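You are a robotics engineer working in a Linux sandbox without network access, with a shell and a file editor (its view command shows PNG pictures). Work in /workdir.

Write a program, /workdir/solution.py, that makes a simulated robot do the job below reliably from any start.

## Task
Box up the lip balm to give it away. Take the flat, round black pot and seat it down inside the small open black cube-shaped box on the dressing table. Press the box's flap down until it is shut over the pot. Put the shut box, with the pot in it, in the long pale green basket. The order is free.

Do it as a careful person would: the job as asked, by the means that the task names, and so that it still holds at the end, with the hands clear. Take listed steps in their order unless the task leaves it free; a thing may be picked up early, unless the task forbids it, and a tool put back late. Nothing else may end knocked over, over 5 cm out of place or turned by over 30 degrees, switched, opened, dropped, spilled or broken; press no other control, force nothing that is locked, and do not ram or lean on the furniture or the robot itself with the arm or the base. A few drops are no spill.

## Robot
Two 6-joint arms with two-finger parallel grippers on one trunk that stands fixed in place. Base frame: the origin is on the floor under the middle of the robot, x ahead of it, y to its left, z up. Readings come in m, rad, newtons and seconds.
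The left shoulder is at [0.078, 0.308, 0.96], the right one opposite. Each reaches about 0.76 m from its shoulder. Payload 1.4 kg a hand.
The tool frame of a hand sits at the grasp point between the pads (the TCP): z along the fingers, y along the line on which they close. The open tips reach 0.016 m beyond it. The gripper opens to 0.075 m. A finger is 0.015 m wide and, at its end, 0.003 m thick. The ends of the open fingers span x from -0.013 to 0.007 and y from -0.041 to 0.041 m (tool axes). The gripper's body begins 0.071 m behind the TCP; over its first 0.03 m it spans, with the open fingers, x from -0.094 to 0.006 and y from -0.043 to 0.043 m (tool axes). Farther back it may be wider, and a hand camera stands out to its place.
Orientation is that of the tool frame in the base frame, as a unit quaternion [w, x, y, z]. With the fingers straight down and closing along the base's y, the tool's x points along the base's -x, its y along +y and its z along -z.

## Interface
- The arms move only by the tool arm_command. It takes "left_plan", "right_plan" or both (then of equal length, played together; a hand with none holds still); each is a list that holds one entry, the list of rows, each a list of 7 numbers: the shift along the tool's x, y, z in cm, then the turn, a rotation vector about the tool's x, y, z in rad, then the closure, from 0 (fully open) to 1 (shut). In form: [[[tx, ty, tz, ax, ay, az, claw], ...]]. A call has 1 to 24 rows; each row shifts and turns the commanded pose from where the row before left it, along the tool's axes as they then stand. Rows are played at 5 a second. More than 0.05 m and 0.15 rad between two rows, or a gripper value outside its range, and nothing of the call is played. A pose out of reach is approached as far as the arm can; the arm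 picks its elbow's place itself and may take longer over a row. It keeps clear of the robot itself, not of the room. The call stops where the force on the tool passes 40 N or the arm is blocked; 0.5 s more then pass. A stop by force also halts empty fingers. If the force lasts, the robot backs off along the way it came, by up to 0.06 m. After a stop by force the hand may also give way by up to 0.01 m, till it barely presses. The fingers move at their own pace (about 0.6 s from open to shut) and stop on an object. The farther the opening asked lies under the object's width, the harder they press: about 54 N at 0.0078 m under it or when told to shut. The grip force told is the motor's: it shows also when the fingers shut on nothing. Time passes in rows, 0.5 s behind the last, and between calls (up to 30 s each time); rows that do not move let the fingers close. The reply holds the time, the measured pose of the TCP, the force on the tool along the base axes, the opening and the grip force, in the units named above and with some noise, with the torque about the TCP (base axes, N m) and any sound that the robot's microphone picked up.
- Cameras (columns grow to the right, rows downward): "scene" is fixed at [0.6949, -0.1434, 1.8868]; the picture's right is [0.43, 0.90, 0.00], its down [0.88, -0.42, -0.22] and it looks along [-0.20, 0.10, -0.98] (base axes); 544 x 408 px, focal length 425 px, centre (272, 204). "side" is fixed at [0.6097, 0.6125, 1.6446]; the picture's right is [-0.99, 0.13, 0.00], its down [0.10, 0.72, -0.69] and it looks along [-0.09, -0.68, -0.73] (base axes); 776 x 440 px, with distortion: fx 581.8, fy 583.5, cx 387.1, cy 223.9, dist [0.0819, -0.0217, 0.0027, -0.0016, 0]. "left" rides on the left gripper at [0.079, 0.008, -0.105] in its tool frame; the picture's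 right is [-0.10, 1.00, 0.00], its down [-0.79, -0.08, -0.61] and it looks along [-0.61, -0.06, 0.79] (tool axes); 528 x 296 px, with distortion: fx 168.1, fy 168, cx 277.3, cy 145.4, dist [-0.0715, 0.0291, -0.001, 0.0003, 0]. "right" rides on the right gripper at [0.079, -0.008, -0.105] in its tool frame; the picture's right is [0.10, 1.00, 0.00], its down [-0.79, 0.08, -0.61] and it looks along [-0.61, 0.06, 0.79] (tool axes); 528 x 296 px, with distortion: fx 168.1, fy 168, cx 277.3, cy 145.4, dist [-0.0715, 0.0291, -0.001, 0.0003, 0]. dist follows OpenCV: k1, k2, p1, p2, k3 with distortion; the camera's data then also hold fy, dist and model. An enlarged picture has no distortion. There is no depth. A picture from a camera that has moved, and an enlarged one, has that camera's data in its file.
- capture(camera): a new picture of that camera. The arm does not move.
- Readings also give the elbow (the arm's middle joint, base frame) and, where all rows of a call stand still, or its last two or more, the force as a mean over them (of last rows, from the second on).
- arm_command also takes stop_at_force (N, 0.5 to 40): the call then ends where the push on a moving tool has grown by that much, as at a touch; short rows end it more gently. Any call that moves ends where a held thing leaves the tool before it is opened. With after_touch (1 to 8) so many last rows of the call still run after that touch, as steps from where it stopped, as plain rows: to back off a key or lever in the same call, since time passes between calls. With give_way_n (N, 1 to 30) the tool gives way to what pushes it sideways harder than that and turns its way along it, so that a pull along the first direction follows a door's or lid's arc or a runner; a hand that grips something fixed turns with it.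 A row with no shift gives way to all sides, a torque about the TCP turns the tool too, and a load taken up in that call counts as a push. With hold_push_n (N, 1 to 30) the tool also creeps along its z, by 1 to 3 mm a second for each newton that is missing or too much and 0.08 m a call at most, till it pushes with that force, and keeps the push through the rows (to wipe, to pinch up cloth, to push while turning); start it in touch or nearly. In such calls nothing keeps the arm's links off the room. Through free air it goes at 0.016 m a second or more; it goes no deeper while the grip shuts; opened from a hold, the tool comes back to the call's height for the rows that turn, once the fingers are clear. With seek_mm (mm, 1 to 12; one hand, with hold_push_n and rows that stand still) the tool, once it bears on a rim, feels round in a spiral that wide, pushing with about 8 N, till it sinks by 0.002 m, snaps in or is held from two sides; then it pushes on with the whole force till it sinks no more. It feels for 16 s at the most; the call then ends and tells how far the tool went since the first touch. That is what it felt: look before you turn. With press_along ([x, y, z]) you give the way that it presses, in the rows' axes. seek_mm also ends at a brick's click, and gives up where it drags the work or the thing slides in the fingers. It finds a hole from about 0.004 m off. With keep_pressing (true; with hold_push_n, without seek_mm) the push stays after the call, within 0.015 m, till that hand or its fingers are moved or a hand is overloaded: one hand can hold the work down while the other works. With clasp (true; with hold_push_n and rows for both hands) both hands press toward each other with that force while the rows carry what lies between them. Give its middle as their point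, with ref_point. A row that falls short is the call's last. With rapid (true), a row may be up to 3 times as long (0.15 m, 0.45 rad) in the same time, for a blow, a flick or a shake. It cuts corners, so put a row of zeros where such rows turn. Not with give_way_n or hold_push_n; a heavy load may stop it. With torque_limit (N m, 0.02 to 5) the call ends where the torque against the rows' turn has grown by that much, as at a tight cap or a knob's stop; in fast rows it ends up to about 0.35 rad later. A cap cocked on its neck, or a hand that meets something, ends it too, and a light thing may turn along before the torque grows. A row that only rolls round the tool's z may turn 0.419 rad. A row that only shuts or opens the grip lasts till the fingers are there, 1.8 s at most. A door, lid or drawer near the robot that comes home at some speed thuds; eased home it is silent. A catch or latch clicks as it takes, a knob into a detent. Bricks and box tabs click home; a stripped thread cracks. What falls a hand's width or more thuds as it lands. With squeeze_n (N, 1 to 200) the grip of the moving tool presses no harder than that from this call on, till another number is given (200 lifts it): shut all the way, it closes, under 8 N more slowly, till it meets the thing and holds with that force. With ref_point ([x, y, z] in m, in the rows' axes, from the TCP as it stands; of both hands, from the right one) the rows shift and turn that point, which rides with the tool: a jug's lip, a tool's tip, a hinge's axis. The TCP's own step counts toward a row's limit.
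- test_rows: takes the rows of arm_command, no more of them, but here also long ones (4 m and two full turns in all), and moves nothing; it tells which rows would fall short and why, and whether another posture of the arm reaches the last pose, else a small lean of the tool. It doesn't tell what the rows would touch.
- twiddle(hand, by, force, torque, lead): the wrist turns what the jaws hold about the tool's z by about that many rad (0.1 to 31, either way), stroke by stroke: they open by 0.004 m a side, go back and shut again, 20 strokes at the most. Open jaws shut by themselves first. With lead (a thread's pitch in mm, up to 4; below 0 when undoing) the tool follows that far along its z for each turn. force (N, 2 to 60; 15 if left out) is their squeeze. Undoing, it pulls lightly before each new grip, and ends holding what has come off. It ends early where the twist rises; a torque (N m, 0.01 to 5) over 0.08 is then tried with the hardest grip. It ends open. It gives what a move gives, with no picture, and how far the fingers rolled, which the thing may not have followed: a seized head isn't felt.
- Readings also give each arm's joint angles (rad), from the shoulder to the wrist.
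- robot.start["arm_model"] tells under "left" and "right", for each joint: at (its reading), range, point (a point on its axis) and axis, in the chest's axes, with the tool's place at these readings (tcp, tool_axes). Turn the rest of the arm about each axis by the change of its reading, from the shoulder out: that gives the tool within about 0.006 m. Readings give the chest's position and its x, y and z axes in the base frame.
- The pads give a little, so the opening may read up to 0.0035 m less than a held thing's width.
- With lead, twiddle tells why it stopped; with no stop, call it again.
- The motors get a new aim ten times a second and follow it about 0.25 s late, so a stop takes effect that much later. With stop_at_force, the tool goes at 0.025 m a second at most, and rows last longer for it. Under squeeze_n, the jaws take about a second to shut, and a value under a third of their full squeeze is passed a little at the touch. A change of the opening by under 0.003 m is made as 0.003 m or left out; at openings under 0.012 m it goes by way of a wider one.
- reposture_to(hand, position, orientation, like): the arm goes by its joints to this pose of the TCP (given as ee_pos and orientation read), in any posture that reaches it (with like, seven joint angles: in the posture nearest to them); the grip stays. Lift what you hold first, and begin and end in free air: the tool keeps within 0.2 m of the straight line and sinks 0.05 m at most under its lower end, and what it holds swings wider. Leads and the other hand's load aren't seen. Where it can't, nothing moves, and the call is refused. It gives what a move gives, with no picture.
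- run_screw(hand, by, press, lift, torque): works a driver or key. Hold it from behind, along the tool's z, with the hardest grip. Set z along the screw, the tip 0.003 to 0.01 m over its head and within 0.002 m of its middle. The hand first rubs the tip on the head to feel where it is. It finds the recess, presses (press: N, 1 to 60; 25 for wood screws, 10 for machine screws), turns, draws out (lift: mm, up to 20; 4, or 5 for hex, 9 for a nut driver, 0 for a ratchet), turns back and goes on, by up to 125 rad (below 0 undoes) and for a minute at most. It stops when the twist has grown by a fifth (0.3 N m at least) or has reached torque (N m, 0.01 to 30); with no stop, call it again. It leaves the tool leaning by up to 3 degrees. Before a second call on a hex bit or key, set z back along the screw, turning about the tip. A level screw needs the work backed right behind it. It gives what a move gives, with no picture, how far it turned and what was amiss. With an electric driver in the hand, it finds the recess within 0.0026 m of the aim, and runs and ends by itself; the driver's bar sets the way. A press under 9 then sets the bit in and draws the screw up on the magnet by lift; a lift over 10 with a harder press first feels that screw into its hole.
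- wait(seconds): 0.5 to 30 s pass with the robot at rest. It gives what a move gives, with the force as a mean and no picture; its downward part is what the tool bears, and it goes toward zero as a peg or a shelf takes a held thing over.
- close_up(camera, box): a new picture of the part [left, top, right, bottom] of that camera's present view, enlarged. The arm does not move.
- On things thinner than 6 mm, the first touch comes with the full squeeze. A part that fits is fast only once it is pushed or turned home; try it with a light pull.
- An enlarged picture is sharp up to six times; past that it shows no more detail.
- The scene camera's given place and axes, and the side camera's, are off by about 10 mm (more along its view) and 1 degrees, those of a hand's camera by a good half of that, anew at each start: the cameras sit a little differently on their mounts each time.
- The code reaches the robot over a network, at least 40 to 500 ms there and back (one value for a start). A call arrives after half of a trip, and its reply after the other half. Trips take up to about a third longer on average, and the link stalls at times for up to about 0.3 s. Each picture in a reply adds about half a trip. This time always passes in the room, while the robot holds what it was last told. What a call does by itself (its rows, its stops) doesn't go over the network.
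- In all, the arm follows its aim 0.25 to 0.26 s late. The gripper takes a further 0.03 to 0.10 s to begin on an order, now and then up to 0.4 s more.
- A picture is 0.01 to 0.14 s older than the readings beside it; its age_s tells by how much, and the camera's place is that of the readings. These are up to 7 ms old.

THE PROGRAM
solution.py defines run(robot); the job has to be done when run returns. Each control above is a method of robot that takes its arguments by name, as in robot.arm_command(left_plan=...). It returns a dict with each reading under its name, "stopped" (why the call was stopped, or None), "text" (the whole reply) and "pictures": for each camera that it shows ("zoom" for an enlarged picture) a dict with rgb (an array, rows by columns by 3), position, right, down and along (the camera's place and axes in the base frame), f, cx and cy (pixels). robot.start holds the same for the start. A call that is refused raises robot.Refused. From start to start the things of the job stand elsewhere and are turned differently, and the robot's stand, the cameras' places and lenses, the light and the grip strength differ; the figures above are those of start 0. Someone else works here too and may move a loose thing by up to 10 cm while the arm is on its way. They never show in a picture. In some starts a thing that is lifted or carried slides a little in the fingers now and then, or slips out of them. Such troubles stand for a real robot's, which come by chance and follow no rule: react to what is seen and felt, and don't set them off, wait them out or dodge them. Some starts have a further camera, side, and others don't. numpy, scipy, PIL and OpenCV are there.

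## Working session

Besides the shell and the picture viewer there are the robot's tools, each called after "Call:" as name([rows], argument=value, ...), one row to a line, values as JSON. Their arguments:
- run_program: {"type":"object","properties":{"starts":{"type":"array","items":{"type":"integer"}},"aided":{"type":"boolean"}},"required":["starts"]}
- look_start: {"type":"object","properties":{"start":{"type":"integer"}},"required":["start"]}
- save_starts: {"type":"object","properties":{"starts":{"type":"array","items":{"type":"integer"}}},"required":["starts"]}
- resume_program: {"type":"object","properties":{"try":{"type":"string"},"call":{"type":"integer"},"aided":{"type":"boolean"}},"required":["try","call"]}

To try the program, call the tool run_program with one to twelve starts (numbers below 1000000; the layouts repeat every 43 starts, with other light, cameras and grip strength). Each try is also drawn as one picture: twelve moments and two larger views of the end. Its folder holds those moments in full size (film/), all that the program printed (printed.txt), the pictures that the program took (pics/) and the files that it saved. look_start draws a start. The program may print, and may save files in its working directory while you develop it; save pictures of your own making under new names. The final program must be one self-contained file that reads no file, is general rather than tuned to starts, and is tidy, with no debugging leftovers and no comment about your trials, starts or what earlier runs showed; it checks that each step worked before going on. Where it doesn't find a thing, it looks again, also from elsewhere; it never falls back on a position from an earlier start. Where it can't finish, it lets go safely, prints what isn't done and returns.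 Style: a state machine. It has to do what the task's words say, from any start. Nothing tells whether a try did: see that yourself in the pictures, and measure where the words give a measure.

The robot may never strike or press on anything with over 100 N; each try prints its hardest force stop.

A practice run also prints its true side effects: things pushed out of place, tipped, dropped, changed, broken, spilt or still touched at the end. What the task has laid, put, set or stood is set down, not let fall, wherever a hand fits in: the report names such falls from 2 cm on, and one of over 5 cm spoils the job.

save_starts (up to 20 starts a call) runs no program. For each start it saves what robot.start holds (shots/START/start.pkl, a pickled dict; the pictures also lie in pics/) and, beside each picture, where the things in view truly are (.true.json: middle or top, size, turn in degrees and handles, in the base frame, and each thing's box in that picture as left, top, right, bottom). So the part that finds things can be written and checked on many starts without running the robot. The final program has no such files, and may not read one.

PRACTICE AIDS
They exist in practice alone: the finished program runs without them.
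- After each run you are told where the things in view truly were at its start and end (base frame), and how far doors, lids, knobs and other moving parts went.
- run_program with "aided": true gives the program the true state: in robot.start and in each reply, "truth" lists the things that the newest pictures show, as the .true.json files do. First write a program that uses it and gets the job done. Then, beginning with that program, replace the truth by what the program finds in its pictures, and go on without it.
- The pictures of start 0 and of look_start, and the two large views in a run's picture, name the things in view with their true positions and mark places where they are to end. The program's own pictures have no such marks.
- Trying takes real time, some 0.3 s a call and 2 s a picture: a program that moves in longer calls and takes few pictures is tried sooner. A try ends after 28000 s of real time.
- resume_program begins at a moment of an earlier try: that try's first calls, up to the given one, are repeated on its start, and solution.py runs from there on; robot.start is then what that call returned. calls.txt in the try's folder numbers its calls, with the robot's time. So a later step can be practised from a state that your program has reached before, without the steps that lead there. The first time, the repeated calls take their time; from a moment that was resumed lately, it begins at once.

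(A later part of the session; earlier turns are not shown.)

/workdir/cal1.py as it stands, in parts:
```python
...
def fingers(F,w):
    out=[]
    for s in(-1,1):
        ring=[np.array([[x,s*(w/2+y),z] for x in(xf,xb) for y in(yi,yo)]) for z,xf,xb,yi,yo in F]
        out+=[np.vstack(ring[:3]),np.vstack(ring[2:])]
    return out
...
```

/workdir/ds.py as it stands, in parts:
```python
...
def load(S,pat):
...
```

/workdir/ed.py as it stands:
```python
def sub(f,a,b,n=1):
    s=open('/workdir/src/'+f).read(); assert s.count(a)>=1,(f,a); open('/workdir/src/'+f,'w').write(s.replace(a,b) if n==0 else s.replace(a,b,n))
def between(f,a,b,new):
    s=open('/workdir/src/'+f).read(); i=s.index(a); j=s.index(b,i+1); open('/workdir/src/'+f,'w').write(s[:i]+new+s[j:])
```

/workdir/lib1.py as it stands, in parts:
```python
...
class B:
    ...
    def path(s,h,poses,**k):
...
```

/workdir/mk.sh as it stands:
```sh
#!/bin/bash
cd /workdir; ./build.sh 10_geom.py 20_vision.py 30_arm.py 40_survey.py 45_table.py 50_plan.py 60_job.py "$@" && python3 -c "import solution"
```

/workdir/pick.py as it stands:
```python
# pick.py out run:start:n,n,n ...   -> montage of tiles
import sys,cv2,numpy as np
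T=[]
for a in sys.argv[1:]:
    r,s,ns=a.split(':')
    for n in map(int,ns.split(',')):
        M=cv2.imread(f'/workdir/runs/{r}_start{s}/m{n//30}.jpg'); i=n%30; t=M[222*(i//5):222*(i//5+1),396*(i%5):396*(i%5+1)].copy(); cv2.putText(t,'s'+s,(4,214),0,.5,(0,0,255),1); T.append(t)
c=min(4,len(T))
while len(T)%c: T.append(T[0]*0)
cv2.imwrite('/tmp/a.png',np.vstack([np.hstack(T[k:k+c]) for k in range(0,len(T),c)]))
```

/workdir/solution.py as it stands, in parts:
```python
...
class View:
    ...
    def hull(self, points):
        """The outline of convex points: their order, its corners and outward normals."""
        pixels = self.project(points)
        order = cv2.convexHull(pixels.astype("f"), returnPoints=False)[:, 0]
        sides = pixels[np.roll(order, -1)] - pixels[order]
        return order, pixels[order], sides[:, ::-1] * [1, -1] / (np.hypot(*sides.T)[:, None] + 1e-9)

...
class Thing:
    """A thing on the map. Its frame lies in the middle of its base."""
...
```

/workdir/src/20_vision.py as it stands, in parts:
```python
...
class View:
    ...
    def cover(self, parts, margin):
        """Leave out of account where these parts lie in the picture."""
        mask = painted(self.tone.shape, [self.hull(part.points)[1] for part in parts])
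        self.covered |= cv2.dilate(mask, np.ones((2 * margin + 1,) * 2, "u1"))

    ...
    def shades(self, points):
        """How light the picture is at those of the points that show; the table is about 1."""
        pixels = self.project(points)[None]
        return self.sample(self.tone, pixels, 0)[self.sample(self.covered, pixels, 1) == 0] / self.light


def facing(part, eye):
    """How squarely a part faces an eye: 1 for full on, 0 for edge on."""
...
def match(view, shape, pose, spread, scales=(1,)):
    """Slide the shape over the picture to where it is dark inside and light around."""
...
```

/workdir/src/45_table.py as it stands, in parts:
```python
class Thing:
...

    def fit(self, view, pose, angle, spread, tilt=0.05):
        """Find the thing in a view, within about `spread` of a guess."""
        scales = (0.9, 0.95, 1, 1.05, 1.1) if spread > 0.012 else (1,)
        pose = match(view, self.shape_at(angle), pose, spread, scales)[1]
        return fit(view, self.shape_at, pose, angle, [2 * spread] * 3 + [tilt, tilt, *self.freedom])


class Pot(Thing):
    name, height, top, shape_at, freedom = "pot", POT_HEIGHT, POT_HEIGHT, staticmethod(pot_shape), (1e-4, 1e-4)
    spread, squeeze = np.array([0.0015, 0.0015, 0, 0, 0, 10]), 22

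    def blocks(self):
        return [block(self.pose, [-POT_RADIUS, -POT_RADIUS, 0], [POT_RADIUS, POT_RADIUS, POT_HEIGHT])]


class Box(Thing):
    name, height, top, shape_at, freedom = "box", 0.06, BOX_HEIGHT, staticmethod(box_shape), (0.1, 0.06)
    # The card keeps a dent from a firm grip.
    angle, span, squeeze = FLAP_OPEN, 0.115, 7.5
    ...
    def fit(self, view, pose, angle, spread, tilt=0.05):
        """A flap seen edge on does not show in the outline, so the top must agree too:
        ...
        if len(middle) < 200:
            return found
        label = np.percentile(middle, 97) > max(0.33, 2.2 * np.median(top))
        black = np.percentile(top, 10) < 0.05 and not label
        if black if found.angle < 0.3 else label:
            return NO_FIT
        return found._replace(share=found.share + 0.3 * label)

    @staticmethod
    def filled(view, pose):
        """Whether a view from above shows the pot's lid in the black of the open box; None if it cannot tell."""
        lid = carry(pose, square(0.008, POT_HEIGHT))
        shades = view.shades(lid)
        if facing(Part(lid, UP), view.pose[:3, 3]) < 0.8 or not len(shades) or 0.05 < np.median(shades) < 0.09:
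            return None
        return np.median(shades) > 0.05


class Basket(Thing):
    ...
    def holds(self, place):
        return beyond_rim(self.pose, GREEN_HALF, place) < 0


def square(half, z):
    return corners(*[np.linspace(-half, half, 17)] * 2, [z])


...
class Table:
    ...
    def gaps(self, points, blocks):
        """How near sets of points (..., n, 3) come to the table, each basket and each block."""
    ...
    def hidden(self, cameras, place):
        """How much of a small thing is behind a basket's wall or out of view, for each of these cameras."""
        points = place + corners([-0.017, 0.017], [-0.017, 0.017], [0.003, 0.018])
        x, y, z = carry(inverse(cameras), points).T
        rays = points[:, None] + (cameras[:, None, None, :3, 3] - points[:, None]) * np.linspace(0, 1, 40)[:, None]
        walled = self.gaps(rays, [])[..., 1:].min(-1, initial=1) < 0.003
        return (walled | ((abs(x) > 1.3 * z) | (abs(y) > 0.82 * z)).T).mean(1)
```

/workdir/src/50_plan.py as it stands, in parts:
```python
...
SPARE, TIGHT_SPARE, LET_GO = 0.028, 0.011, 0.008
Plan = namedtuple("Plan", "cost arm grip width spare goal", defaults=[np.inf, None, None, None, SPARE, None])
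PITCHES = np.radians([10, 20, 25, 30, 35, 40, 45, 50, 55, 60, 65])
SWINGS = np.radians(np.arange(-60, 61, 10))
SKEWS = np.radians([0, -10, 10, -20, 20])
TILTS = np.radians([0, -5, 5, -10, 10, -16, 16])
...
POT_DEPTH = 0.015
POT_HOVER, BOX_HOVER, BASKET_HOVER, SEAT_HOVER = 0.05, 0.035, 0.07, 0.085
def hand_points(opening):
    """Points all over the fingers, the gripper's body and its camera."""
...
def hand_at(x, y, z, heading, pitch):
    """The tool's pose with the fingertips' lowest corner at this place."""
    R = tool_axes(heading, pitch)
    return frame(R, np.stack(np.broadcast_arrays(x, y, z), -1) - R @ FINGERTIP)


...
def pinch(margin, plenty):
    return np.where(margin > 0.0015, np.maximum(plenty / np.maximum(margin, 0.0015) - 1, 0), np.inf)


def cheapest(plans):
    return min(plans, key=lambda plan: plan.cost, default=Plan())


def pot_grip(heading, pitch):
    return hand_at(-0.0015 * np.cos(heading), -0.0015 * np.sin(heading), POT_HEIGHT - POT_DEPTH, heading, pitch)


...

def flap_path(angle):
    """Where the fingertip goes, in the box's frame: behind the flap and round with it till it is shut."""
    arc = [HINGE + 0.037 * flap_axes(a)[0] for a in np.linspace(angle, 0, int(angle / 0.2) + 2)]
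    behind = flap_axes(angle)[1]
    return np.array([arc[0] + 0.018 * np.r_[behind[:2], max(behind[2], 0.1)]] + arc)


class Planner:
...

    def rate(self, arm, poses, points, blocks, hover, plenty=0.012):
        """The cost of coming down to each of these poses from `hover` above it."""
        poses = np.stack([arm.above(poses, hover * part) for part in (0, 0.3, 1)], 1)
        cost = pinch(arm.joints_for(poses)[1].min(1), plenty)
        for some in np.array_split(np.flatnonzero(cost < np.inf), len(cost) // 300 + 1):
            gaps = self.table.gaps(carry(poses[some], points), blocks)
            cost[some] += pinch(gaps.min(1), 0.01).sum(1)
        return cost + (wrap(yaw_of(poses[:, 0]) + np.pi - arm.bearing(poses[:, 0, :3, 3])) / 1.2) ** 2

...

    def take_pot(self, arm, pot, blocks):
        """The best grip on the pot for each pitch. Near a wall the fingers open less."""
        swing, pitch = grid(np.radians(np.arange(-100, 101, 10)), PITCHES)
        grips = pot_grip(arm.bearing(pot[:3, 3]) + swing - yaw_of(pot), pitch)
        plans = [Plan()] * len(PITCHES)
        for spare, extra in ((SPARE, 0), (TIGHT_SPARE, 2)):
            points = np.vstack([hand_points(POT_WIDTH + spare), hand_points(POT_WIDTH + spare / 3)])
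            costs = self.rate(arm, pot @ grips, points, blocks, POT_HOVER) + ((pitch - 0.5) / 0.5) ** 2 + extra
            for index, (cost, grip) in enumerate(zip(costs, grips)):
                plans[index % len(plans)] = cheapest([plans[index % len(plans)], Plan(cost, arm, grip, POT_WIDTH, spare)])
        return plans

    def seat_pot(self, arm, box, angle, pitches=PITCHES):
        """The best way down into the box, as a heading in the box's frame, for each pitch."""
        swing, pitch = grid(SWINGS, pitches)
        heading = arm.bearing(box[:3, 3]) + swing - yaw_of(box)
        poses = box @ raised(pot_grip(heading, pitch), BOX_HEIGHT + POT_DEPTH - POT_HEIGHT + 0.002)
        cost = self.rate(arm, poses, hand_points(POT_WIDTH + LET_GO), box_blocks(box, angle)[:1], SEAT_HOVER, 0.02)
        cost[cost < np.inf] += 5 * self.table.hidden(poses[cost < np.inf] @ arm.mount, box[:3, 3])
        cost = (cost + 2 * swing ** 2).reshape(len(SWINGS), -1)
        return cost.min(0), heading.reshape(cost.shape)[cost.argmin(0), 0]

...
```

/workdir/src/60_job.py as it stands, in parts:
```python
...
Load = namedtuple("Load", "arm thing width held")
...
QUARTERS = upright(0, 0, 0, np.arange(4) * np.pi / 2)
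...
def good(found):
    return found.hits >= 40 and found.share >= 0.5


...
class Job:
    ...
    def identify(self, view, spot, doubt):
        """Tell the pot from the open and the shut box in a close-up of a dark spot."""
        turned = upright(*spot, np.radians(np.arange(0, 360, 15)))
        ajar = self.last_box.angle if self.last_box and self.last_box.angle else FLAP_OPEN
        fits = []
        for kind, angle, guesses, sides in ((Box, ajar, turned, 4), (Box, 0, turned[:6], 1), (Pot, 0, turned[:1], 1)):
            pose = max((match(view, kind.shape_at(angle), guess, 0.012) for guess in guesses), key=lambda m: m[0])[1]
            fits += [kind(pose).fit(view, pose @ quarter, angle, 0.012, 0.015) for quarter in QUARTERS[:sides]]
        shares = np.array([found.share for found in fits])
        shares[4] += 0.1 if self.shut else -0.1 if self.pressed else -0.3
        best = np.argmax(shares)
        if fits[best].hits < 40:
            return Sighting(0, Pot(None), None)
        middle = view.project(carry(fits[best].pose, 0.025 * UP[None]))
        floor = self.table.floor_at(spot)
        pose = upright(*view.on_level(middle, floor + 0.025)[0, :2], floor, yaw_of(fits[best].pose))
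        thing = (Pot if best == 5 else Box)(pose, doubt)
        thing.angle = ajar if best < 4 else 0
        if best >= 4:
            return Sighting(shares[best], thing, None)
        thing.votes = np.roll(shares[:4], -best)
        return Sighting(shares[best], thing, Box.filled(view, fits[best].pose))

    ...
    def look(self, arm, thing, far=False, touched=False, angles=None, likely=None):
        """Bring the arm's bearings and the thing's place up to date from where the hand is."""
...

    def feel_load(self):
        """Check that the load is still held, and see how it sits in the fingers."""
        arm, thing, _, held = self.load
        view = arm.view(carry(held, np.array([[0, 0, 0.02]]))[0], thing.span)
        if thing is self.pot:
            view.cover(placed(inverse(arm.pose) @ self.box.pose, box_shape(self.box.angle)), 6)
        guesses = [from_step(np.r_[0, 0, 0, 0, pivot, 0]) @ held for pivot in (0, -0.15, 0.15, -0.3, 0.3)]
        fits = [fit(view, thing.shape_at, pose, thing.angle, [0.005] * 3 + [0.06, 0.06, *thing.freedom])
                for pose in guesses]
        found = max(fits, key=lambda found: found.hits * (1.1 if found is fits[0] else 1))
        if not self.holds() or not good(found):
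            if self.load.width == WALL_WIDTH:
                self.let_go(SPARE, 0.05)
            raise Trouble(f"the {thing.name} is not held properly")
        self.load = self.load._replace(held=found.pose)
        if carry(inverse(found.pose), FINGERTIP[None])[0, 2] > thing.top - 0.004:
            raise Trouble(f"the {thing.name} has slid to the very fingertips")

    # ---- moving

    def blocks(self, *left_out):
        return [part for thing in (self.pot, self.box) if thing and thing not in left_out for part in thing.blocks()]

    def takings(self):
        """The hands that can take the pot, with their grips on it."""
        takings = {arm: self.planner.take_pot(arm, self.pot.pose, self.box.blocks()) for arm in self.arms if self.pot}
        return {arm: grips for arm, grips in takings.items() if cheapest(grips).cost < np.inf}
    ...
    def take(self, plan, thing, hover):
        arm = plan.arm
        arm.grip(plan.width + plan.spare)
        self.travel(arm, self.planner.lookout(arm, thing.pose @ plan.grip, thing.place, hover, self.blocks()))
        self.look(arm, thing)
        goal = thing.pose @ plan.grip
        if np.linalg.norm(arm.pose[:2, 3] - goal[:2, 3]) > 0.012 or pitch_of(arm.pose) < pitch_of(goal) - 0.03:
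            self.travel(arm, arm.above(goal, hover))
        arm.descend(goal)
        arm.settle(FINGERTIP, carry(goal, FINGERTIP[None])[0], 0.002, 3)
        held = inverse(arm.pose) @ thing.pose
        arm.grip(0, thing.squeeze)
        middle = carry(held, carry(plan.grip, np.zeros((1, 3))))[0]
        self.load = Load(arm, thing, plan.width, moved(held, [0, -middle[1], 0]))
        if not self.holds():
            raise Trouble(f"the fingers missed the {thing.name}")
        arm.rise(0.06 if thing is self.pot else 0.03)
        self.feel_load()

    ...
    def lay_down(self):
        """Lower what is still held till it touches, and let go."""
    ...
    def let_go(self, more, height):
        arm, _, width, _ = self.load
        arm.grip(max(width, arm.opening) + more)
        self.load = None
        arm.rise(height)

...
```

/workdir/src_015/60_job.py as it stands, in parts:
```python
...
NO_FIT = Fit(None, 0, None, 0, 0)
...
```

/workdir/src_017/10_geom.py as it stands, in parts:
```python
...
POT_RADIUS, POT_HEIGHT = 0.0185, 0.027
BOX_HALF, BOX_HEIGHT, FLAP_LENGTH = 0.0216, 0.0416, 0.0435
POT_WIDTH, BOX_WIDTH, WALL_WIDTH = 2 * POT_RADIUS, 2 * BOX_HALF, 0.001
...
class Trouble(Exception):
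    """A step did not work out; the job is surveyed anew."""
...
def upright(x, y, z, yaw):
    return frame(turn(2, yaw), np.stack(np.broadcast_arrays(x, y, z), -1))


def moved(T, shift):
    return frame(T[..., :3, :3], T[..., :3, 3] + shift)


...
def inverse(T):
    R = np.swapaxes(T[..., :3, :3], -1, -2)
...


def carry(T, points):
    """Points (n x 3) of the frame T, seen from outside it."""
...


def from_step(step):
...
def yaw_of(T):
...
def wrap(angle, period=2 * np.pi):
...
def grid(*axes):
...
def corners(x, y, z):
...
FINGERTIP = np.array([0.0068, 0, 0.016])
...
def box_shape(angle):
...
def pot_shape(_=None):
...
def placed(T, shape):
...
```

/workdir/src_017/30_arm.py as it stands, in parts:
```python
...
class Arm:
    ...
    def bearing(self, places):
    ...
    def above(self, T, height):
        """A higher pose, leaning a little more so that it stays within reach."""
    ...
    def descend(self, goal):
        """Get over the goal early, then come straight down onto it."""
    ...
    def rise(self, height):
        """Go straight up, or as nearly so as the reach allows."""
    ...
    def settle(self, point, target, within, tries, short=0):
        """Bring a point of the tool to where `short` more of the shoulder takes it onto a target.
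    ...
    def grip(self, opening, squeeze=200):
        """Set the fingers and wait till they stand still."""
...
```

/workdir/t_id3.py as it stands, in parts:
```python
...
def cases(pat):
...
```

```bash
cd /workdir && sed -n '112,175p' runs/018_start17/out.txt | cut -c1-260; python3 pick.py 018:17:44,45,46,47,48,49,50,51,52,53,54,55,56,57,58,59,60,61,62,63
```

```text
    #43 r box 0.74 hits 127 fl -2 sd [0.2 0.6 0.3]
      miss [-2.  -1.7 -0.3  1.7 -0.1  0.1] yaw -28
      settle True [ 1.9  0.8 -0.3] calls 0
    #44 held 1.03 1.01 1.07 0.48 1.03 hits 157 fl -1 sd [0.3 0.4 0.1]
      slid [-0.6 -0.2 -1.   2.7  0.6 -0.9] tip [ 0.3  3.6 27.6] pitch 33 w 42.9 pot=([0.518, -0.024, 0.788], -115.0, 0) box=([0.518, -0.025, 0.795], -117.0, 0) flap=0.0
    #45 r basket 0.76 hits 103 fl 0 sd [0.2 0.4 0.4]
      miss [ 2.1 -5.2  2.2 -0.5 -0.6  0.2] yaw 41
    #46 held 0.81 0.75 0.83 0.69 0.86 hits 118 fl 0 sd [0.3 0.5 0.2]
      slid [ 0.3  0.4 -0.   0.8 -0.5 -0.5] tip [ 0.3  3.7 27.5] pitch 32 w 42.7 pot=([0.618, -0.193, 0.834], 144.0, 3) box=([0.617, -0.194, 0.842], 142.0, 3) flap=-0.0
  set_down [ 618.4 -216.8  752. ] p32 sw-46 cost 0.9 tilt 0
  let_go at [ 620.9 -215.7  753.5] in box [-0.   0.   1.5]
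SURVEY t=240 real=288 
    #47 scene 0.68 0.73 0.63 0.25 0.37 0.20 hits 132 fl 105 sd [0.9 0.4 1.9]
    #48 scene 0.28 0.20 0.31 0.30 0.27 0.08 hits 62 fl 105 sd [1.4 3.6 6.4]
    #49 scene 0.18 0.18 0.12 0.07 0.16 0.27 hits 44 fl 0 sd [3.4 2.4 6. ]
    #50 scene 0.12 0.07 0.14 0.12 0.10 0.20 hits 34 fl 0 sd [ 8.4  6.2 17.8]
  pot None box (array([795.8, 344.3, 750. ]), 3, 0, False) packed True shut True | pot=([0.623, -0.195, 0.766], 145.0, 0) box=([0.622, -0.195, 0.773], 142.0, 0) flap=-0.0
GET_BEARINGS t=248 real=300 
    #51 l box 0.36 hits 42 fl -0 sd [3.1 0.5 1.2]
    #52 l box 0.40 hits 47 fl -1 sd [2.7 1.4 1.1]
    #53 l box 0.64 hits 66 fl -2 sd [2.2 1.1 0.7]
      miss [47.5  1.  30.6 -0.  -1.  -2.4] yaw 3
    #54 r box 0.13 hits 16 fl 0 sd [3.5 3.4 1.2]
  !! Trouble in get_bearings: a pose is out of the right arm's reach
RECOVER t=284 real=325 
SURVEY t=284 real=325 
    filled 0.272
    #55 scene 0.66 0.37 0.62 0.26 0.37 0.19 hits 129 fl 101 sd [0.5 1.  2. ]
    #56 scene 0.30 0.28 0.30 0.32 0.27 0.09 hits 58 fl 104 sd [3.6 1.4 6.4]
    #57 scene 0.18 0.17 0.12 0.08 0.16 0.26 hits 43 fl 0 sd [3.4 2.4 5.9]
  pot None box None packed True shut True | pot=([0.623, -0.195, 0.766], 145.0, 0) box=([0.622, -0.195, 0.773], 142.0, 0) flap=-0.0
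SEARCH t=292 real=337 
    #58 scene 0.08 0.13 0.34 0.27 0.15 0.10 hits 58 fl 102 sd [3.  8.3 5.8]
    #59 scene 0.27 0.20 0.31 0.35 0.27 0.06 hits 68 fl 104 sd [3.  1.3 4. ]
    #60 scene 0.07 0.06 0.04 0.04 0.07 0.08 hits 12 fl 0 sd [ 6.9 17.6 14.6]
    #61 scene 0.11 0.12 0.13 0.08 0.07 0.13 hits 25 fl 105 sd [ 4.5 10.9 10.8]
    #62 scene 0.18 0.21 0.16 0.17 0.21 0.21 hits 29 fl 0 sd [2.9 9.  6.5]
  pot None box None packed True shut True | pot=([0.623, -0.195, 0.766], 145.0, 0) box=([0.622, -0.195, 0.773], 142.0, 0) flap=-0.0
    #63 scene 0.20 0.26 0.24 0.21 0.43 0.24 hits 53 fl 10 sd [1.  2.8 2. ]
    #64 scene 0.07 0.05 0.03 0.07 0.03 0.13 hits 18 fl 0 sd [5.3 1.6 3.3]
    #65 scene - - - - - - 
  pot None box (array([ 576.7, -197.5,  752. ]), 34, 0, False) packed True shut True | pot=([0.623, -0.195, 0.766], 145.0, 0) box=([0.622, -0.195, 0.773], 142.0, 0) flap=-0.0
FINISH t=306 real=361 
Done: the pot is in the shut box, and the box is in the green basket.
```

View /tmp/a.png

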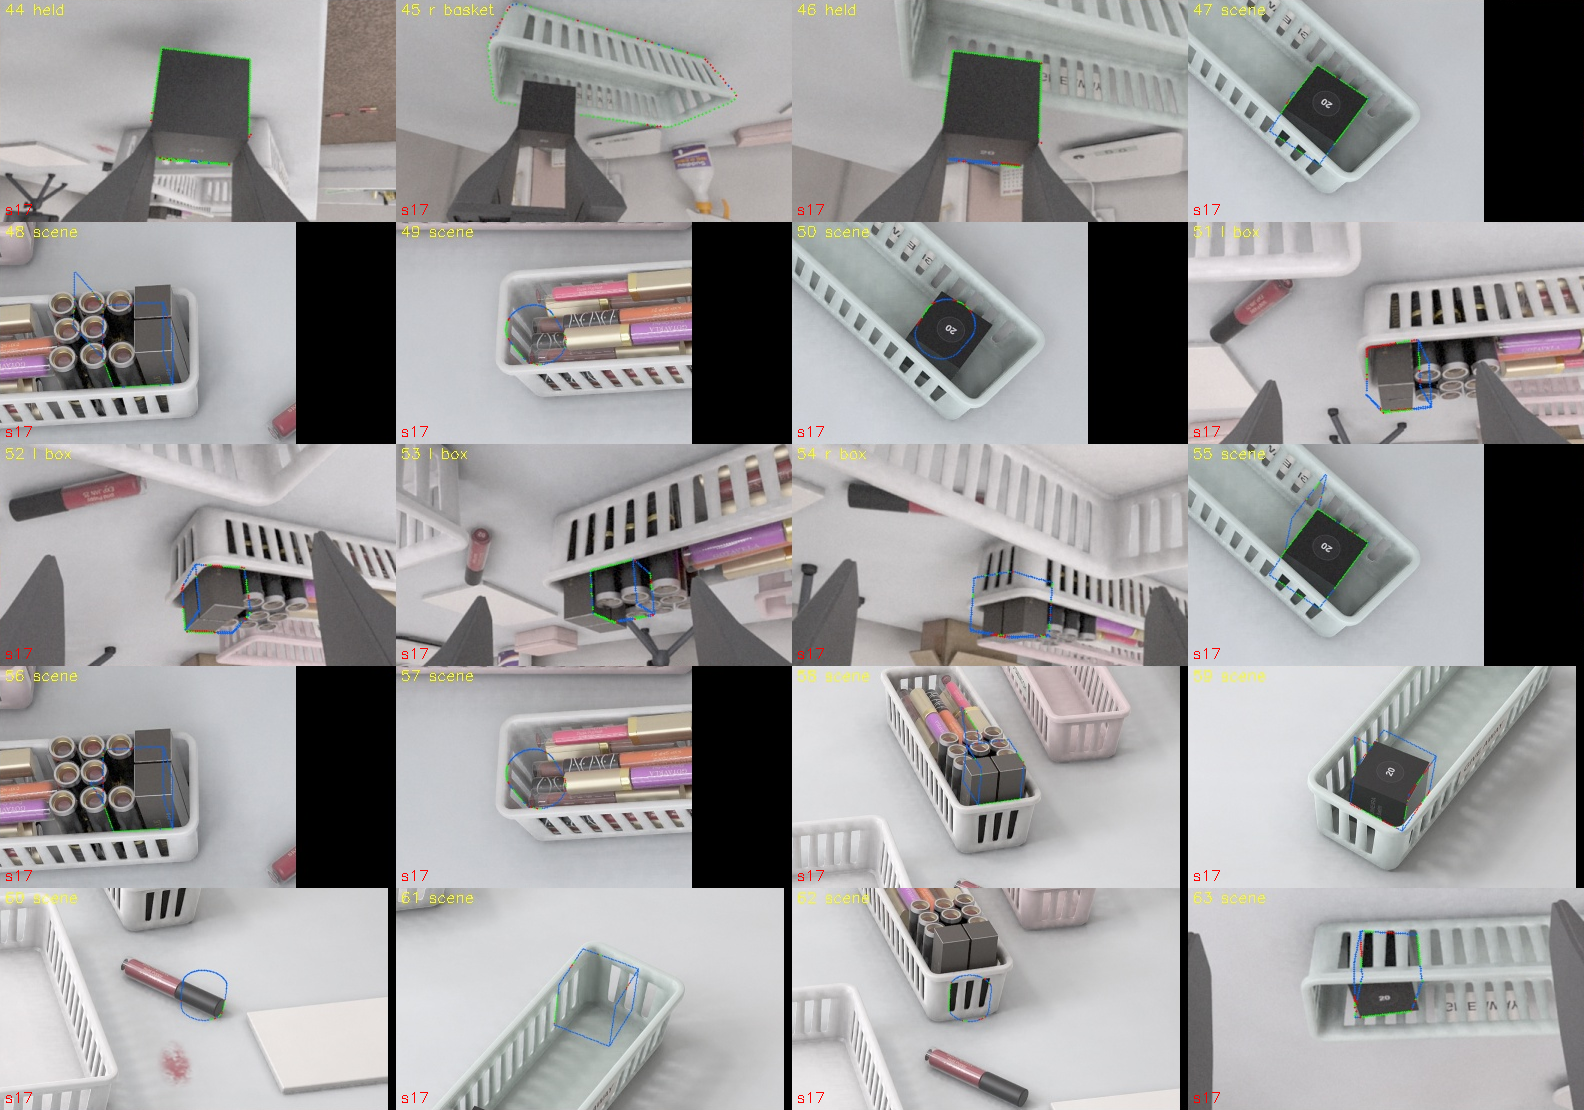

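```bash
cd /workdir && cat t_pot2.py t_bad.py mock.py ds.py t_hand2.py
```

```text
import sys,mock,solution as S,numpy as np
for s in eval(sys.argv[1]):
    j=mock.job(s); W=j.table.others[0][0]; print('start',s,W[:2,3]); arm=j.arms[0]
    W=S.upright(*W[:3,3],S.wrap(S.yaw_of(W)-np.pi/2,np.pi))
    for x,y in [(.058,0),(.05,0),(.058,.06),(.058,-.06),(.05,.08),(.05,-.08),(.058,.098),(.058,-.098),(0,.098),(0,-.098),(-.058,.098),(-.058,-.098),(-.04,-.09),(-.04,.09)]:
        P=S.upright(*S.carry(W,np.array([[x,y,0]]))[0,:2],.752,0); out=[]
        for depths,insets in (([.015],[.0015]),([.009,.015],[.0015,.005])):
            sw,p,d,i=S.grid(np.radians(np.arange(-100,101,10)),np.radians(np.arange(0,71,5)),depths,insets); h=arm.bearing(P[:3,3])+sw
            G=P@S.hand_at(-i*np.cos(h),-i*np.sin(h),.027-d,h,p)
            poses=np.stack([arm.above(G,.05*t) for t in(0,.3,1)],1); room=arm.joints_for(poses)[1].min(1); ok=room>-.01
            gaps=j.table.gaps(S.carry(poses[ok],np.vstack([S.hand_points(.048),S.hand_points(.041)])),[]).min(1); m=np.minimum(room[ok],gaps.min(1)); n=m.argmax()
            out.append('%3.0f room %3.0f gaps %s p%.0f sw%.0f d%.0f i%.0f'%(m[n]*1000,room[ok][n]*1000,np.minimum(gaps[n,:2]*1000,99).round().astype(int),np.degrees(p[ok][n]),np.degrees(sw[ok][n]),d[ok][n]*1000,i[ok][n]*1000))
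        print(x,y,' | '.join(out))
import sys,mock,solution as S,numpy as np
bad=np.vstack([np.load('/tmp/bad.npy')[:,:4],[20,.756,.029,-30]])
np.set_printoptions(precision=1,suppress=True,linewidth=200)
for s,x,y,yaw in bad:
    j=mock.job(int(s)); off=j.arms[0].error[6:]; P=S.upright(x+off[0],y+off[1],.75,np.radians(yaw)); out=[]
    for name,pitches,heights,insets,skews in (('now',S.PITCHES,[.018,.026,.032],[-.008,0,.008],[0,-10,10,-20,20]),('wide',np.radians(np.arange(40,81,5)),[.018,.026,.032,.035],[-.015,-.008,0],np.arange(-30,31,10))):
      best=(-9,)
      for arm in j.arms:
        for face in range(4):
          for width in ([S.WALL_WIDTH] if face%2 else [S.BOX_WIDTH]):
            p,h,i,k=S.grid(pitches,heights if width>.01 else [.029,.032,.035],insets,np.radians(skews))
            G=P@S.upright((width-S.BOX_WIDTH)/2,0,0,face*np.pi/2+k)@S.hand_at(i,0,h,0,p)
            poses=np.stack([arm.above(G,.035*t) for t in(0,.3,1)],1); room=arm.joints_for(poses)[1].min(1); ok=room>-.02
            if not ok.any(): continue
            gaps=j.table.gaps(S.carry(poses[ok],S.hand_points(width+S.SPARE)),S.box_blocks(P,S.FLAP_OPEN,width<.01)).min(1)
            m=np.minimum(room[ok],gaps.min(1)); n=m.argmax()
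            if m[n]>best[0]: best=(m[n],'%s%s room %.0f gaps %s p%.0f h%.0f i%.0f k%.0f'%(arm.name[0],'W'*(width<.01),room[ok][n]*1000,np.minimum(gaps[n]*1000,99).round().astype(int),np.degrees(p[ok][n]),h[ok][n]*1000,i[ok][n]*1000,np.degrees(k[ok][n])))
      out.append('%.0f %s'%(best[0]*1000,best[-1]))
    print(int(s),' | '.join(out))
import solution as S,pickle,types,numpy as np
from lay import L
def job(s):
    st=pickle.load(open(f'/workdir/shots/{s}/start.pkl','rb')); j=S.Job(types.SimpleNamespace(start=st))
    p=st['pictures']['scene']; v=S.View(p,S.camera_pose(p)); l=L[s]
    j.table=t=S.Table(v); j.planner=S.Planner(t); top=t.inward>0; t.basket=S.Basket(S.find_green_basket(v,top)[1])
    sp=list(S.dark_spots(v,top)); off=min(sp,key=lambda x:np.linalg.norm(x[:2]-l['pot'][:2]))[:2]-l['pot'][:2]
    j.pot=S.Pot(S.upright(*(l['pot'][:2]+off),.752,0)); j.box=S.Box(S.upright(*(l['box'][:2]+off),.75,np.radians(l['yaw']+90)))
    for a in j.arms: a.error[6:8]=off; a.q=S.PARKED.copy()
    t.mark_clutter([j.pot,j.box]); return j
# dataset of logged views
import pickle,glob,cv2,numpy as np
def load(S,pat):
    for d in sorted(glob.glob(f'/workdir/runs/{pat}')):
        try: L=pickle.load(open(d+'/log.pkl','rb'))
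        except Exception: continue
        for e in L:
            if 'jpg' in e:
                e['run']=d.split('/')[-1]
                e['view']=lambda e=e:S.View(dict(rgb=cv2.imdecode(e['jpg'],1),f=e['f'],cx=e['c'][0],cy=e['c'][1]),e['pose'])
                yield e
import sys,solution as S,ds,numpy as np,cv2
from multiprocessing import Pool
from t_id3 import view
np.set_printoptions(precision=2,suppress=True,linewidth=200)
def one(e):
    v=view(e); th=(S.Box if 'box' in e['tag'] else S.Pot)(None); rng=np.random.default_rng(e['n']); out=[]
    pose,angle=e['fit'][0],e['fit'][1]; angle=0 if angle<.3 else S.FLAP_OPEN
    dist=np.linalg.norm(pose[:3,3]-v.pose[:3,3]); 
    for k in range(2):
        far=dist>.23 and k; sp=.035 if far else .008
        g=S.moved(pose,rng.normal(size=3)*sp*(.4 if far else .5))@S.from_step(np.r_[0,0,0,rng.normal(size=3)*.03])
        F=th.fit(v,g,angle,sp)
        d=np.linalg.norm(S.carry(F.pose,np.array([[0,0,.03]]))-S.carry(pose,np.array([[0,0,.03]])))*1000 if F.hits else 99
        out.append((e['fit'][4],F.share,d))
    return out
if __name__=='__main__':
    E=[]; cnt={}
    for e in ds.load(S,sys.argv[1]):
        if e['tag'][2:] not in('box','pot') or not e['fit'] or e['fit'][4]<.6: continue
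        cnt[e['run']]=cnt.get(e['run'],0)+1
        if cnt[e['run']]<=25: del e['view']; E.append(e)
    R=Pool(2).map(one,E)
    for e,r in zip(E,R):
        if max(x[2] for x in r)>3 or min(x[1] for x in r)<.55: print(e['run'],e['n'],e['tag'],np.array(r).ravel())
    R=np.vstack(R); print(len(R),np.percentile(R,[0,5,50,95,100],axis=0).T)
```

```bash
cd /workdir && cp -r src src_018 && cat > /tmp/e.py <<'EOF'
from ed import *
# 1. label check
between('45_table.py','    def fit(self, view, pose, angle, spread, tilt=0.05):\n        """A flap seen edge on','    @staticmethod\n    def filled','''    def fit(self, view, pose, angle, spread, tilt=0.05):
        """A flap seen edge on does not show in the outline, so the top must agree too:
        shut, it is plain with a white label in its middle; open, it is a black hole."""
        found = super().fit(view, pose, angle, spread, tilt)
        if found.hits == 0:
            return found
        top, middle = (view.shades(carry(found.pose, square(half, BOX_HEIGHT))) for half in (0.018, 0.006))
        if len(middle) < 200:
            return found
        darkest, median, lightest = np.percentile(top, [10, 50, 75])
        label = np.percentile(middle, 97) > max(0.33, 2.2 * median)
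        eye = carry(inverse(found.pose), view.pose[None, :3, 3])[0]
        from_behind = facing(box_shape(found.angle)[-2], eye) > 0.3
        if darkest < 0.05 and not label if found.angle < 0.3 else label and not from_behind:
            return NO_FIT
        return found._replace(share=found.share + 0.3 * (label and lightest < 1.5 * darkest + 0.05))

''')
# 6. identify: shut hypothesis also from the open match
between('60_job.py','        fits = []\n        for kind, angle, guesses, sides in','        shares = np.array','''        as_open, as_shut, as_pot = (
            max((match(view, shape, guess, 0.012) for guess in guesses), key=lambda scored: scored[0])[1]
            for shape, guesses in ((box_shape(ajar), turned), (box_shape(0), turned[:6]), (pot_shape(), turned[:1])))
        fits = [Box(None).fit(view, pose, ajar, 0.012, 0.015) for pose in as_open @ QUARTERS]
        fits.append(max((Box(None).fit(view, pose, 0, 0.012, 0.015) for pose in (as_open, as_shut, turned[0])),
                        key=lambda found: found.share))
        fits.append(Pot(None).fit(view, as_pot, 0, 0.012, 0.015))
''')
# 4. far box
sub('50_plan.py','SKEWS = np.radians([0, -10, 10, -20, 20])','SKEWS = np.radians([0, -10, 10, -20, 20, -30, 30])')
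between('50_plan.py','def pot_grip(heading, pitch):','def flap_path','''def pot_grip(heading, pitch, depth=POT_DEPTH, short=0.0015):
    return hand_at(-short * np.cos(heading), -short * np.sin(heading), POT_HEIGHT - depth, heading, pitch)


def box_grips(width):
    """Kinds of grip across the box or on one wall, heading along x, and a cost for each."""
    if width == WALL_WIDTH:
        pitch, height, inset = grid(PITCHES, [0.029, 0.032, 0.035], [0, 0.004, 0.008])
        return hand_at(inset, 0, height, 0, pitch), (pitch / 1.2) ** 2 + height * 60 + 2 * (height > 0.033)
    tips = np.vstack([corners([-0.008, 0, 0.008], [0], [0.018, 0.026, 0.032]), corners([-0.015], [0], [0.032, 0.035])])
    pitch, tip = grid(PITCHES, np.arange(len(tips)))
    inset, _, height = tips[tip].T
    liking = (pitch / 1.2) ** 2 + ((height - 0.022) / 0.012) ** 2 + (inset / 0.012) ** 2
    return hand_at(inset, 0, height, 0, pitch), liking


''')
# 5. pot near walls
sub('50_plan.py','def rate(self, arm, poses, points, blocks, hover, plenty=0.012):','def rate(self, arm, poses, points, blocks, hover, plenty=0.012, slack=0):')
sub('50_plan.py','cost[some] += pinch(gaps.min(1), 0.01).sum(1)','cost[some] += pinch(gaps.min(1) + slack, 0.01).sum(1)')
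between('50_plan.py','    def take_pot(self','    def seat_pot','''    def take_pot(self, arm, pot, blocks):
        """The best grip on the pot for each pitch. Near a wall the fingers open less and reach less far."""
        swing, pitch = grid(np.radians(np.arange(-100, 101, 10)), PITCHES)
        heading, plans = arm.bearing(pot[:3, 3]) + swing - yaw_of(pot), []
        usual, shallow = pot_grip(heading, pitch), pot_grip(heading, pitch, 0.012, 0.004)
        for grips, spare, slack, extra in ((usual, SPARE, 0, 0), (usual, TIGHT_SPARE, 0, 2), (shallow, TIGHT_SPARE, 0.003, 6)):
            points = np.vstack([hand_points(POT_WIDTH + spare), hand_points(POT_WIDTH + spare / 3)])
            costs = self.rate(arm, pot @ grips, points, blocks, POT_HOVER, slack=slack) + ((pitch - 0.5) / 0.5) ** 2 + extra
            plans += [Plan(cost, arm, grip, POT_WIDTH, spare) for cost, grip in zip(costs, grips)]
        return [cheapest(plans[first::len(PITCHES)]) for first in range(len(PITCHES))]

''')
# 2. take
between('60_job.py','        arm.descend(goal)\n        arm.settle(FINGERTIP','        if not self.holds():\n            raise Trouble(f"the fingers missed','''        arm.descend(arm.above(goal, 0.008))
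        if self.table.hidden((arm.pose @ arm.mount)[None], thing.place)[0] < 0.3:
            with suppress(Unseen):
                self.look(arm, thing)
        goal = thing.pose @ plan.grip
        arm.descend(goal)
        arm.settle(FINGERTIP, carry(goal, FINGERTIP[None])[0], 0.002, 3)
        # The closing fingers turn the thing square and bring what they pinch between them.
        held = inverse(arm.pose) @ thing.pose @ upright(0, 0, 0, wrap(yaw_of(plan.grip), np.pi / 2))
        pinched = carry(held, np.array([[-BOX_HALF * (plan.width == WALL_WIDTH), 0, 0.02]]))[0]
        arm.grip(0, thing.squeeze)
        self.load = Load(arm, thing, plan.width, moved(held, [0, -pinched[1], 0]))
''')
# 3. feel_load
between('60_job.py','    def feel_load(self):','    # ---- moving','''    def see_load(self):
        arm, thing, _, held = self.load
        view = arm.view(carry(held, np.array([[0, 0, 0.02]]))[0], thing.span)
        if thing is self.pot:
            view.cover(placed(inverse(arm.pose) @ self.box.pose, box_shape(self.box.angle)), 6)
        guesses = [from_step(np.r_[0, 0, 0, 0, pivot, 0]) @ held for pivot in (0, -0.15, 0.15, -0.3, 0.3)]
        fits = [fit(view, thing.shape_at, pose, thing.angle, [0.005] * 3 + [0.06, 0.06, *thing.freedom])
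                for pose in guesses]
        return max(fits, key=lambda found: found.hits * (1.1 if found is fits[0] else 1))

    def feel_load(self):
        """Check that the load is still held, and see how it sits in the fingers."""
        arm, thing, width, _ = self.load
        found = self.see_load()
        if self.holds() and not good(found):
            arm.rise(0.04)
            found = self.see_load()
        if not self.holds() or not good(found):
            if width == WALL_WIDTH:
                self.lay_down()
            raise Trouble(f"the {thing.name} is not held properly")
        self.load = self.load._replace(held=found.pose)
        if carry(inverse(found.pose), FINGERTIP[None])[0, 2] > thing.top - 0.003:
            raise Trouble(f"the {thing.name} has slid to the very fingertips")

''')
EOF
python3 /tmp/e.py && ./mk.sh && export OMP_NUM_THREADS=1 OPENBLAS_NUM_THREADS=1 && time python3 t_id3.py '01[5-8]_*'; python3 t_pot.py '[11,18]'
```

```text
015_start2 14 scene box box 1.15 yaw 90 False False
015_start2 51 scene box box 1.15 yaw 180 False False
015_start2 64 scene box box 1.16 yaw 180 True True
015_start8 12 scene box box 1.24 yaw 178 False False
016_start2 18 scene box box 1.31 yaw 180 False False
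016_start2 25 scene box box 1.27 yaw 90 False False
016_start5 60 side basket box 0.67 yaw 1 True True
016_start5 61 side basket pot 0.00 yaw 0 None True
016_start8 16 scene box box 1.32 yaw 92 False False
017_start10 39 hand box box 1.26 yaw 91 None True
017_start10 43 hand box box 1.11 yaw 90 None True
017_start10 101 hand other box 0.59 yaw 0 None False
017_start10 103 hand other box 0.59 yaw 0 None False
017_start9 47 side other box0 0.59 yaw 0 None False
018_start16 18 scene box box 1.07 yaw 180 False False
018_start17 12 scene box box 1.16 yaw 178 False False
018_start17 50 scene basket pot 0.00 yaw 0 None True
018_start17 59 side basket pot 0.00 yaw 0 None True
018_start17 63 hand basket box0 0.84 yaw 18 None True
018_start18 0 scene box box 1.20 yaw 180 False False
018_start18 15 scene box box 1.22 yaw 180 False False
018_start20 12 scene box box 1.03 yaw 179 False False
('hand', 'basket') 2 [0.84 0.84 1.12 1.12] t 0.3
('hand', 'box') 6 [0.76 0.76 0.97 1.26] t 0.3
('hand', 'other') 15 [0.   0.   0.   0.59] t 0.3
('scene', 'basket') 20 [0.   1.12 1.35 1.43] t 0.3
('scene', 'box') 95 [0.77 1.01 1.19 1.52] t 0.3
('scene', 'other') 26 [0.   0.   0.   0.45] t 0.4
('scene', 'pot') 30 [0.85 0.87 1.05 1.16] t 0.3
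('scene', 'shut') 35 [1.22 1.37 1.4  1.74] t 0.3
('side', 'basket') 10 [0.   0.   1.02 1.09] t 0.4
('side', 'box') 1 [0.94 0.94 0.94 0.94] t 0.3
('side', 'other') 11 [0.   0.   0.   0.59] t 0.4
('side', 'pot') 4 [0.81 0.81 0.88 0.89] t 0.4
start 11 [0.636 0.204] 90.0
 0.058  10.3/55T   8.9/55T   5.4/35T   2.2/45l   1.7/45l   2.4/45l   5.7/45T   7.5/45T   9.2/55T
 0.050   8.2/55T   4.5/50T   3.1/40T   0.4/40l   0.4/40l   0.4/40l   4.6/55T   4.7/55T   6.1/55T
 0.040  10.0/45T   7.6/40T   2.7/40T   0.1/35l   0.0/35l   0.4/40l   1.5/50l   2.0/55l   6.0/55T
 0.020   9.1/45T   5.1/55T   2.0/35l   0.0/30l   0.0/30l   0.0/35l   1.1/50l   1.1/50l   3.3/55l
 0.000   7.6/40T   2.5/40l   1.1/40l   0.0/30l   0.0/30l   0.0/30l   1.0/45l   1.9/55l   2.2/55l
-0.020   6.8/35T   3.6/40T   1.8/30l   0.0/30l   0.0/30l   0.0/30l   1.5/30l   2.8/45l   2.7/45l
-0.040   9.5/30T   8.1/25T   2.8/25T   0.0/25l   0.0/30l   0.2/25l   2.9/25T   7.7/25T   9.0/30T
-0.050     -       9.9/25T   2.9/25T   0.2/20l   0.1/20l   0.3/20l   4.6/20T  11.4/30T     -    
-0.058     -      11.0/25T   4.9/20T   1.2/10l   0.6/20l   2.9/20l   7.3/20T     -         -    
start 18 [0.696 0.184] 90.0
 0.058  16.3/60T     -         -      11.3/50T   6.4/50l     -         -         -         -    
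 0.050     -      13.7/50T   9.6/55T   8.3/55T   7.6/55T   8.2/55T   8.8/55T     -         -    
 0.040     -       8.8/55T   5.2/45T   1.1/50l   0.7/50l   1.1/50l   7.4/50T   8.1/55T     -    
 0.020  15.1/60T   5.3/55T   1.8/50l   0.3/40l   0.3/45l   0.3/45l   1.7/50l   5.2/55T  15.0/60T
 0.000   9.1/50T   4.3/50T   1.2/45l   0.2/40l   0.2/40l   0.2/40l   0.9/45l   4.0/50T   9.2/50T
-0.020   9.2/45T   4.3/40T   2.4/35T   0.1/35l   0.0/35l   0.0/35l   2.3/40l   4.2/45T   8.6/45T
-0.040     -       8.3/35T   3.2/30T   0.1/30l   0.0/30l   0.7/30l   3.9/35T   8.2/35T     -    
-0.050     -       9.8/30T   2.9/25T   0.5/25l   0.9/25l   1.3/30l   5.8/30T  10.2/30T     -    
-0.058     -       9.9/25T   7.1/25T   7.3/25T   3.8/25l   9.3/30T   8.6/30T     -         -    
real	0m55.856s
user	1m38.176s
sys	0m1.321s
```

```bash
cd /workdir && python3 - <<'EOF'
from ed import *
sub('60_job.py','''            if width == WALL_WIDTH:
                self.lay_down()''','''            if width == WALL_WIDTH:
                self.let_go(SPARE, 0.02)''')
EOF
./mk.sh; cat > /tmp/d.py <<'EOF'
import sys; sys.path.insert(0,'/workdir')
import solution as S,numpy as np,cv2,t_id3 as T
np.set_printoptions(precision=3,suppress=True)
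ims=[]
for pat,ns in (('018_start17',(47,50,59)),('016_start5',(60,61))):
  for c in T.cases(pat):
    if c['e']['n'] not in ns: continue
    v=T.view(c['e']); spot=c['spot']; turned=S.upright(*spot,np.radians(np.arange(0,90,15)))
    ms=[S.match(v,S.box_shape(0),g,.012) for g in turned]; print(c['e']['n'],spot,v.light,[round(float(m[0]),2) for m in ms])
    im=(255*(v.rgb/255)**.6).astype('u1').copy()
    for m in ms:
        F=S.Box(None).fit(v,m[1],0,.012,.015); F2=S.Thing.fit(S.Box(None),v,m[1],0,.012,.015); print('   ',round(F.share,2),round(F2.share,2),F2.hits,F2.pose[:3,3] if F2.hits else '',np.degrees(S.yaw_of(F2.pose)) if F2.hits else '')
    b=max(ms,key=lambda m:m[0])[1]
    cv2.polylines(im,[v.hull(S.carry(b,np.vstack([p.points for p in S.box_shape(0)])))[1].astype('i4')],True,(255,0,0))
    ims.append(cv2.resize(im,(400,300)))
cv2.imwrite('/tmp/a.png',np.hstack(ims)[...,::-1])
EOF
python3 /tmp/d.py
```

```text
47 [ 0.62 -0.23  0.75] 169.79422 [0.54, 0.57, 0.58, 0.6, 0.54, 0.59]
    0.41 0.11 23 [ 0.616 -0.218  0.761] 4.309629683623329
    0.39 0.09 19 [ 0.63  -0.232  0.727] 15.382477093495195
    0.86 0.56 98 [ 0.627 -0.224  0.73 ] 49.68012989189207
    0.36 0.36 62 [ 0.637 -0.232  0.732] 49.188727731222116
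    0.42 0.42 90 [ 0.632 -0.228  0.739] 50.3000534164999
    0.43 0.13 29 [ 0.607 -0.209  0.778] 72.67435554299631
50 [ 0.623 -0.216  0.75 ] 170.01004 [0.55, 0.56, 0.6, 0.59, 0.54, 0.6]
    0.4 0.1 23 [ 0.625 -0.227  0.737] 2.18086686867677
    0.39 0.09 19 [ 0.627 -0.229  0.737] 16.139195603170624
    0.43 0.13 23 [ 0.616 -0.214  0.761] 40.54201240916506
    0.39 0.39 80 [ 0.633 -0.23   0.74 ] 49.86685335767902
    0.43 0.43 91 [ 0.632 -0.228  0.739] 50.241475915253105
    0.4 0.1 22 [ 0.614 -0.214  0.762] 71.50284252284354
59 [ 0.623 -0.166  0.75 ] 203.51588 [0.39, 0.46, 0.54, 0.54, 0.46, 0.4]
    0.4 0.1 19 [ 0.621 -0.17   0.749] -1.2208676129532303
    0.46 0.16 31 [ 0.624 -0.168  0.748] 15.673698590813071
    0.5 0.2 46 [ 0.629 -0.155  0.735] 29.374965723446945
    0.27 0.27 56 [ 0.634 -0.156  0.738] 47.434071715196836
    0.27 0.27 65 [ 0.629 -0.172  0.757] 50.994194797362276
    0.51 0.21 53 [ 0.628 -0.153  0.731] 76.20363570289531
60 [ 0.549 -0.273  0.75 ] 142.03357 [0.26, 0.31, 0.27, 0.24, 0.23, 0.25]
    0.48 0.18 38 [ 0.556 -0.258  0.715] 2.58177934804107
    0.34 0.34 70 [ 0.556 -0.269  0.746] 11.426716971733514
    0.45 0.15 33 [ 0.554 -0.263  0.722] 23.09910102283373
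    0.39 0.09 22 [ 0.558 -0.281  0.74 ] 45.250504479530676
    0.38 0.08 17 [ 0.559 -0.291  0.766] 61.807607868467414
    0.42 0.12 28 [ 0.562 -0.266  0.731] 80.86304715441709
61 [ 0.585 -0.277  0.75 ] 145.8206 [0.16, 0.16, 0.15, 0.17, 0.17, 0.17]
    0.46 0.16 34 [ 0.557 -0.26   0.72 ] 2.356218039300891
    0.64 0.64 131 [ 0.559 -0.279  0.731] 11.498274325145243
    0.4 0.1 21 [ 0.561 -0.294  0.774] 29.822993208506485
    0.38 0.08 20 [ 0.56  -0.284  0.747] 43.464080892331374
    0.38 0.08 20 [ 0.563 -0.283  0.761] 66.10310257096603
    0.43 0.13 31 [ 0.561 -0.265  0.727] 80.94574997876663
```

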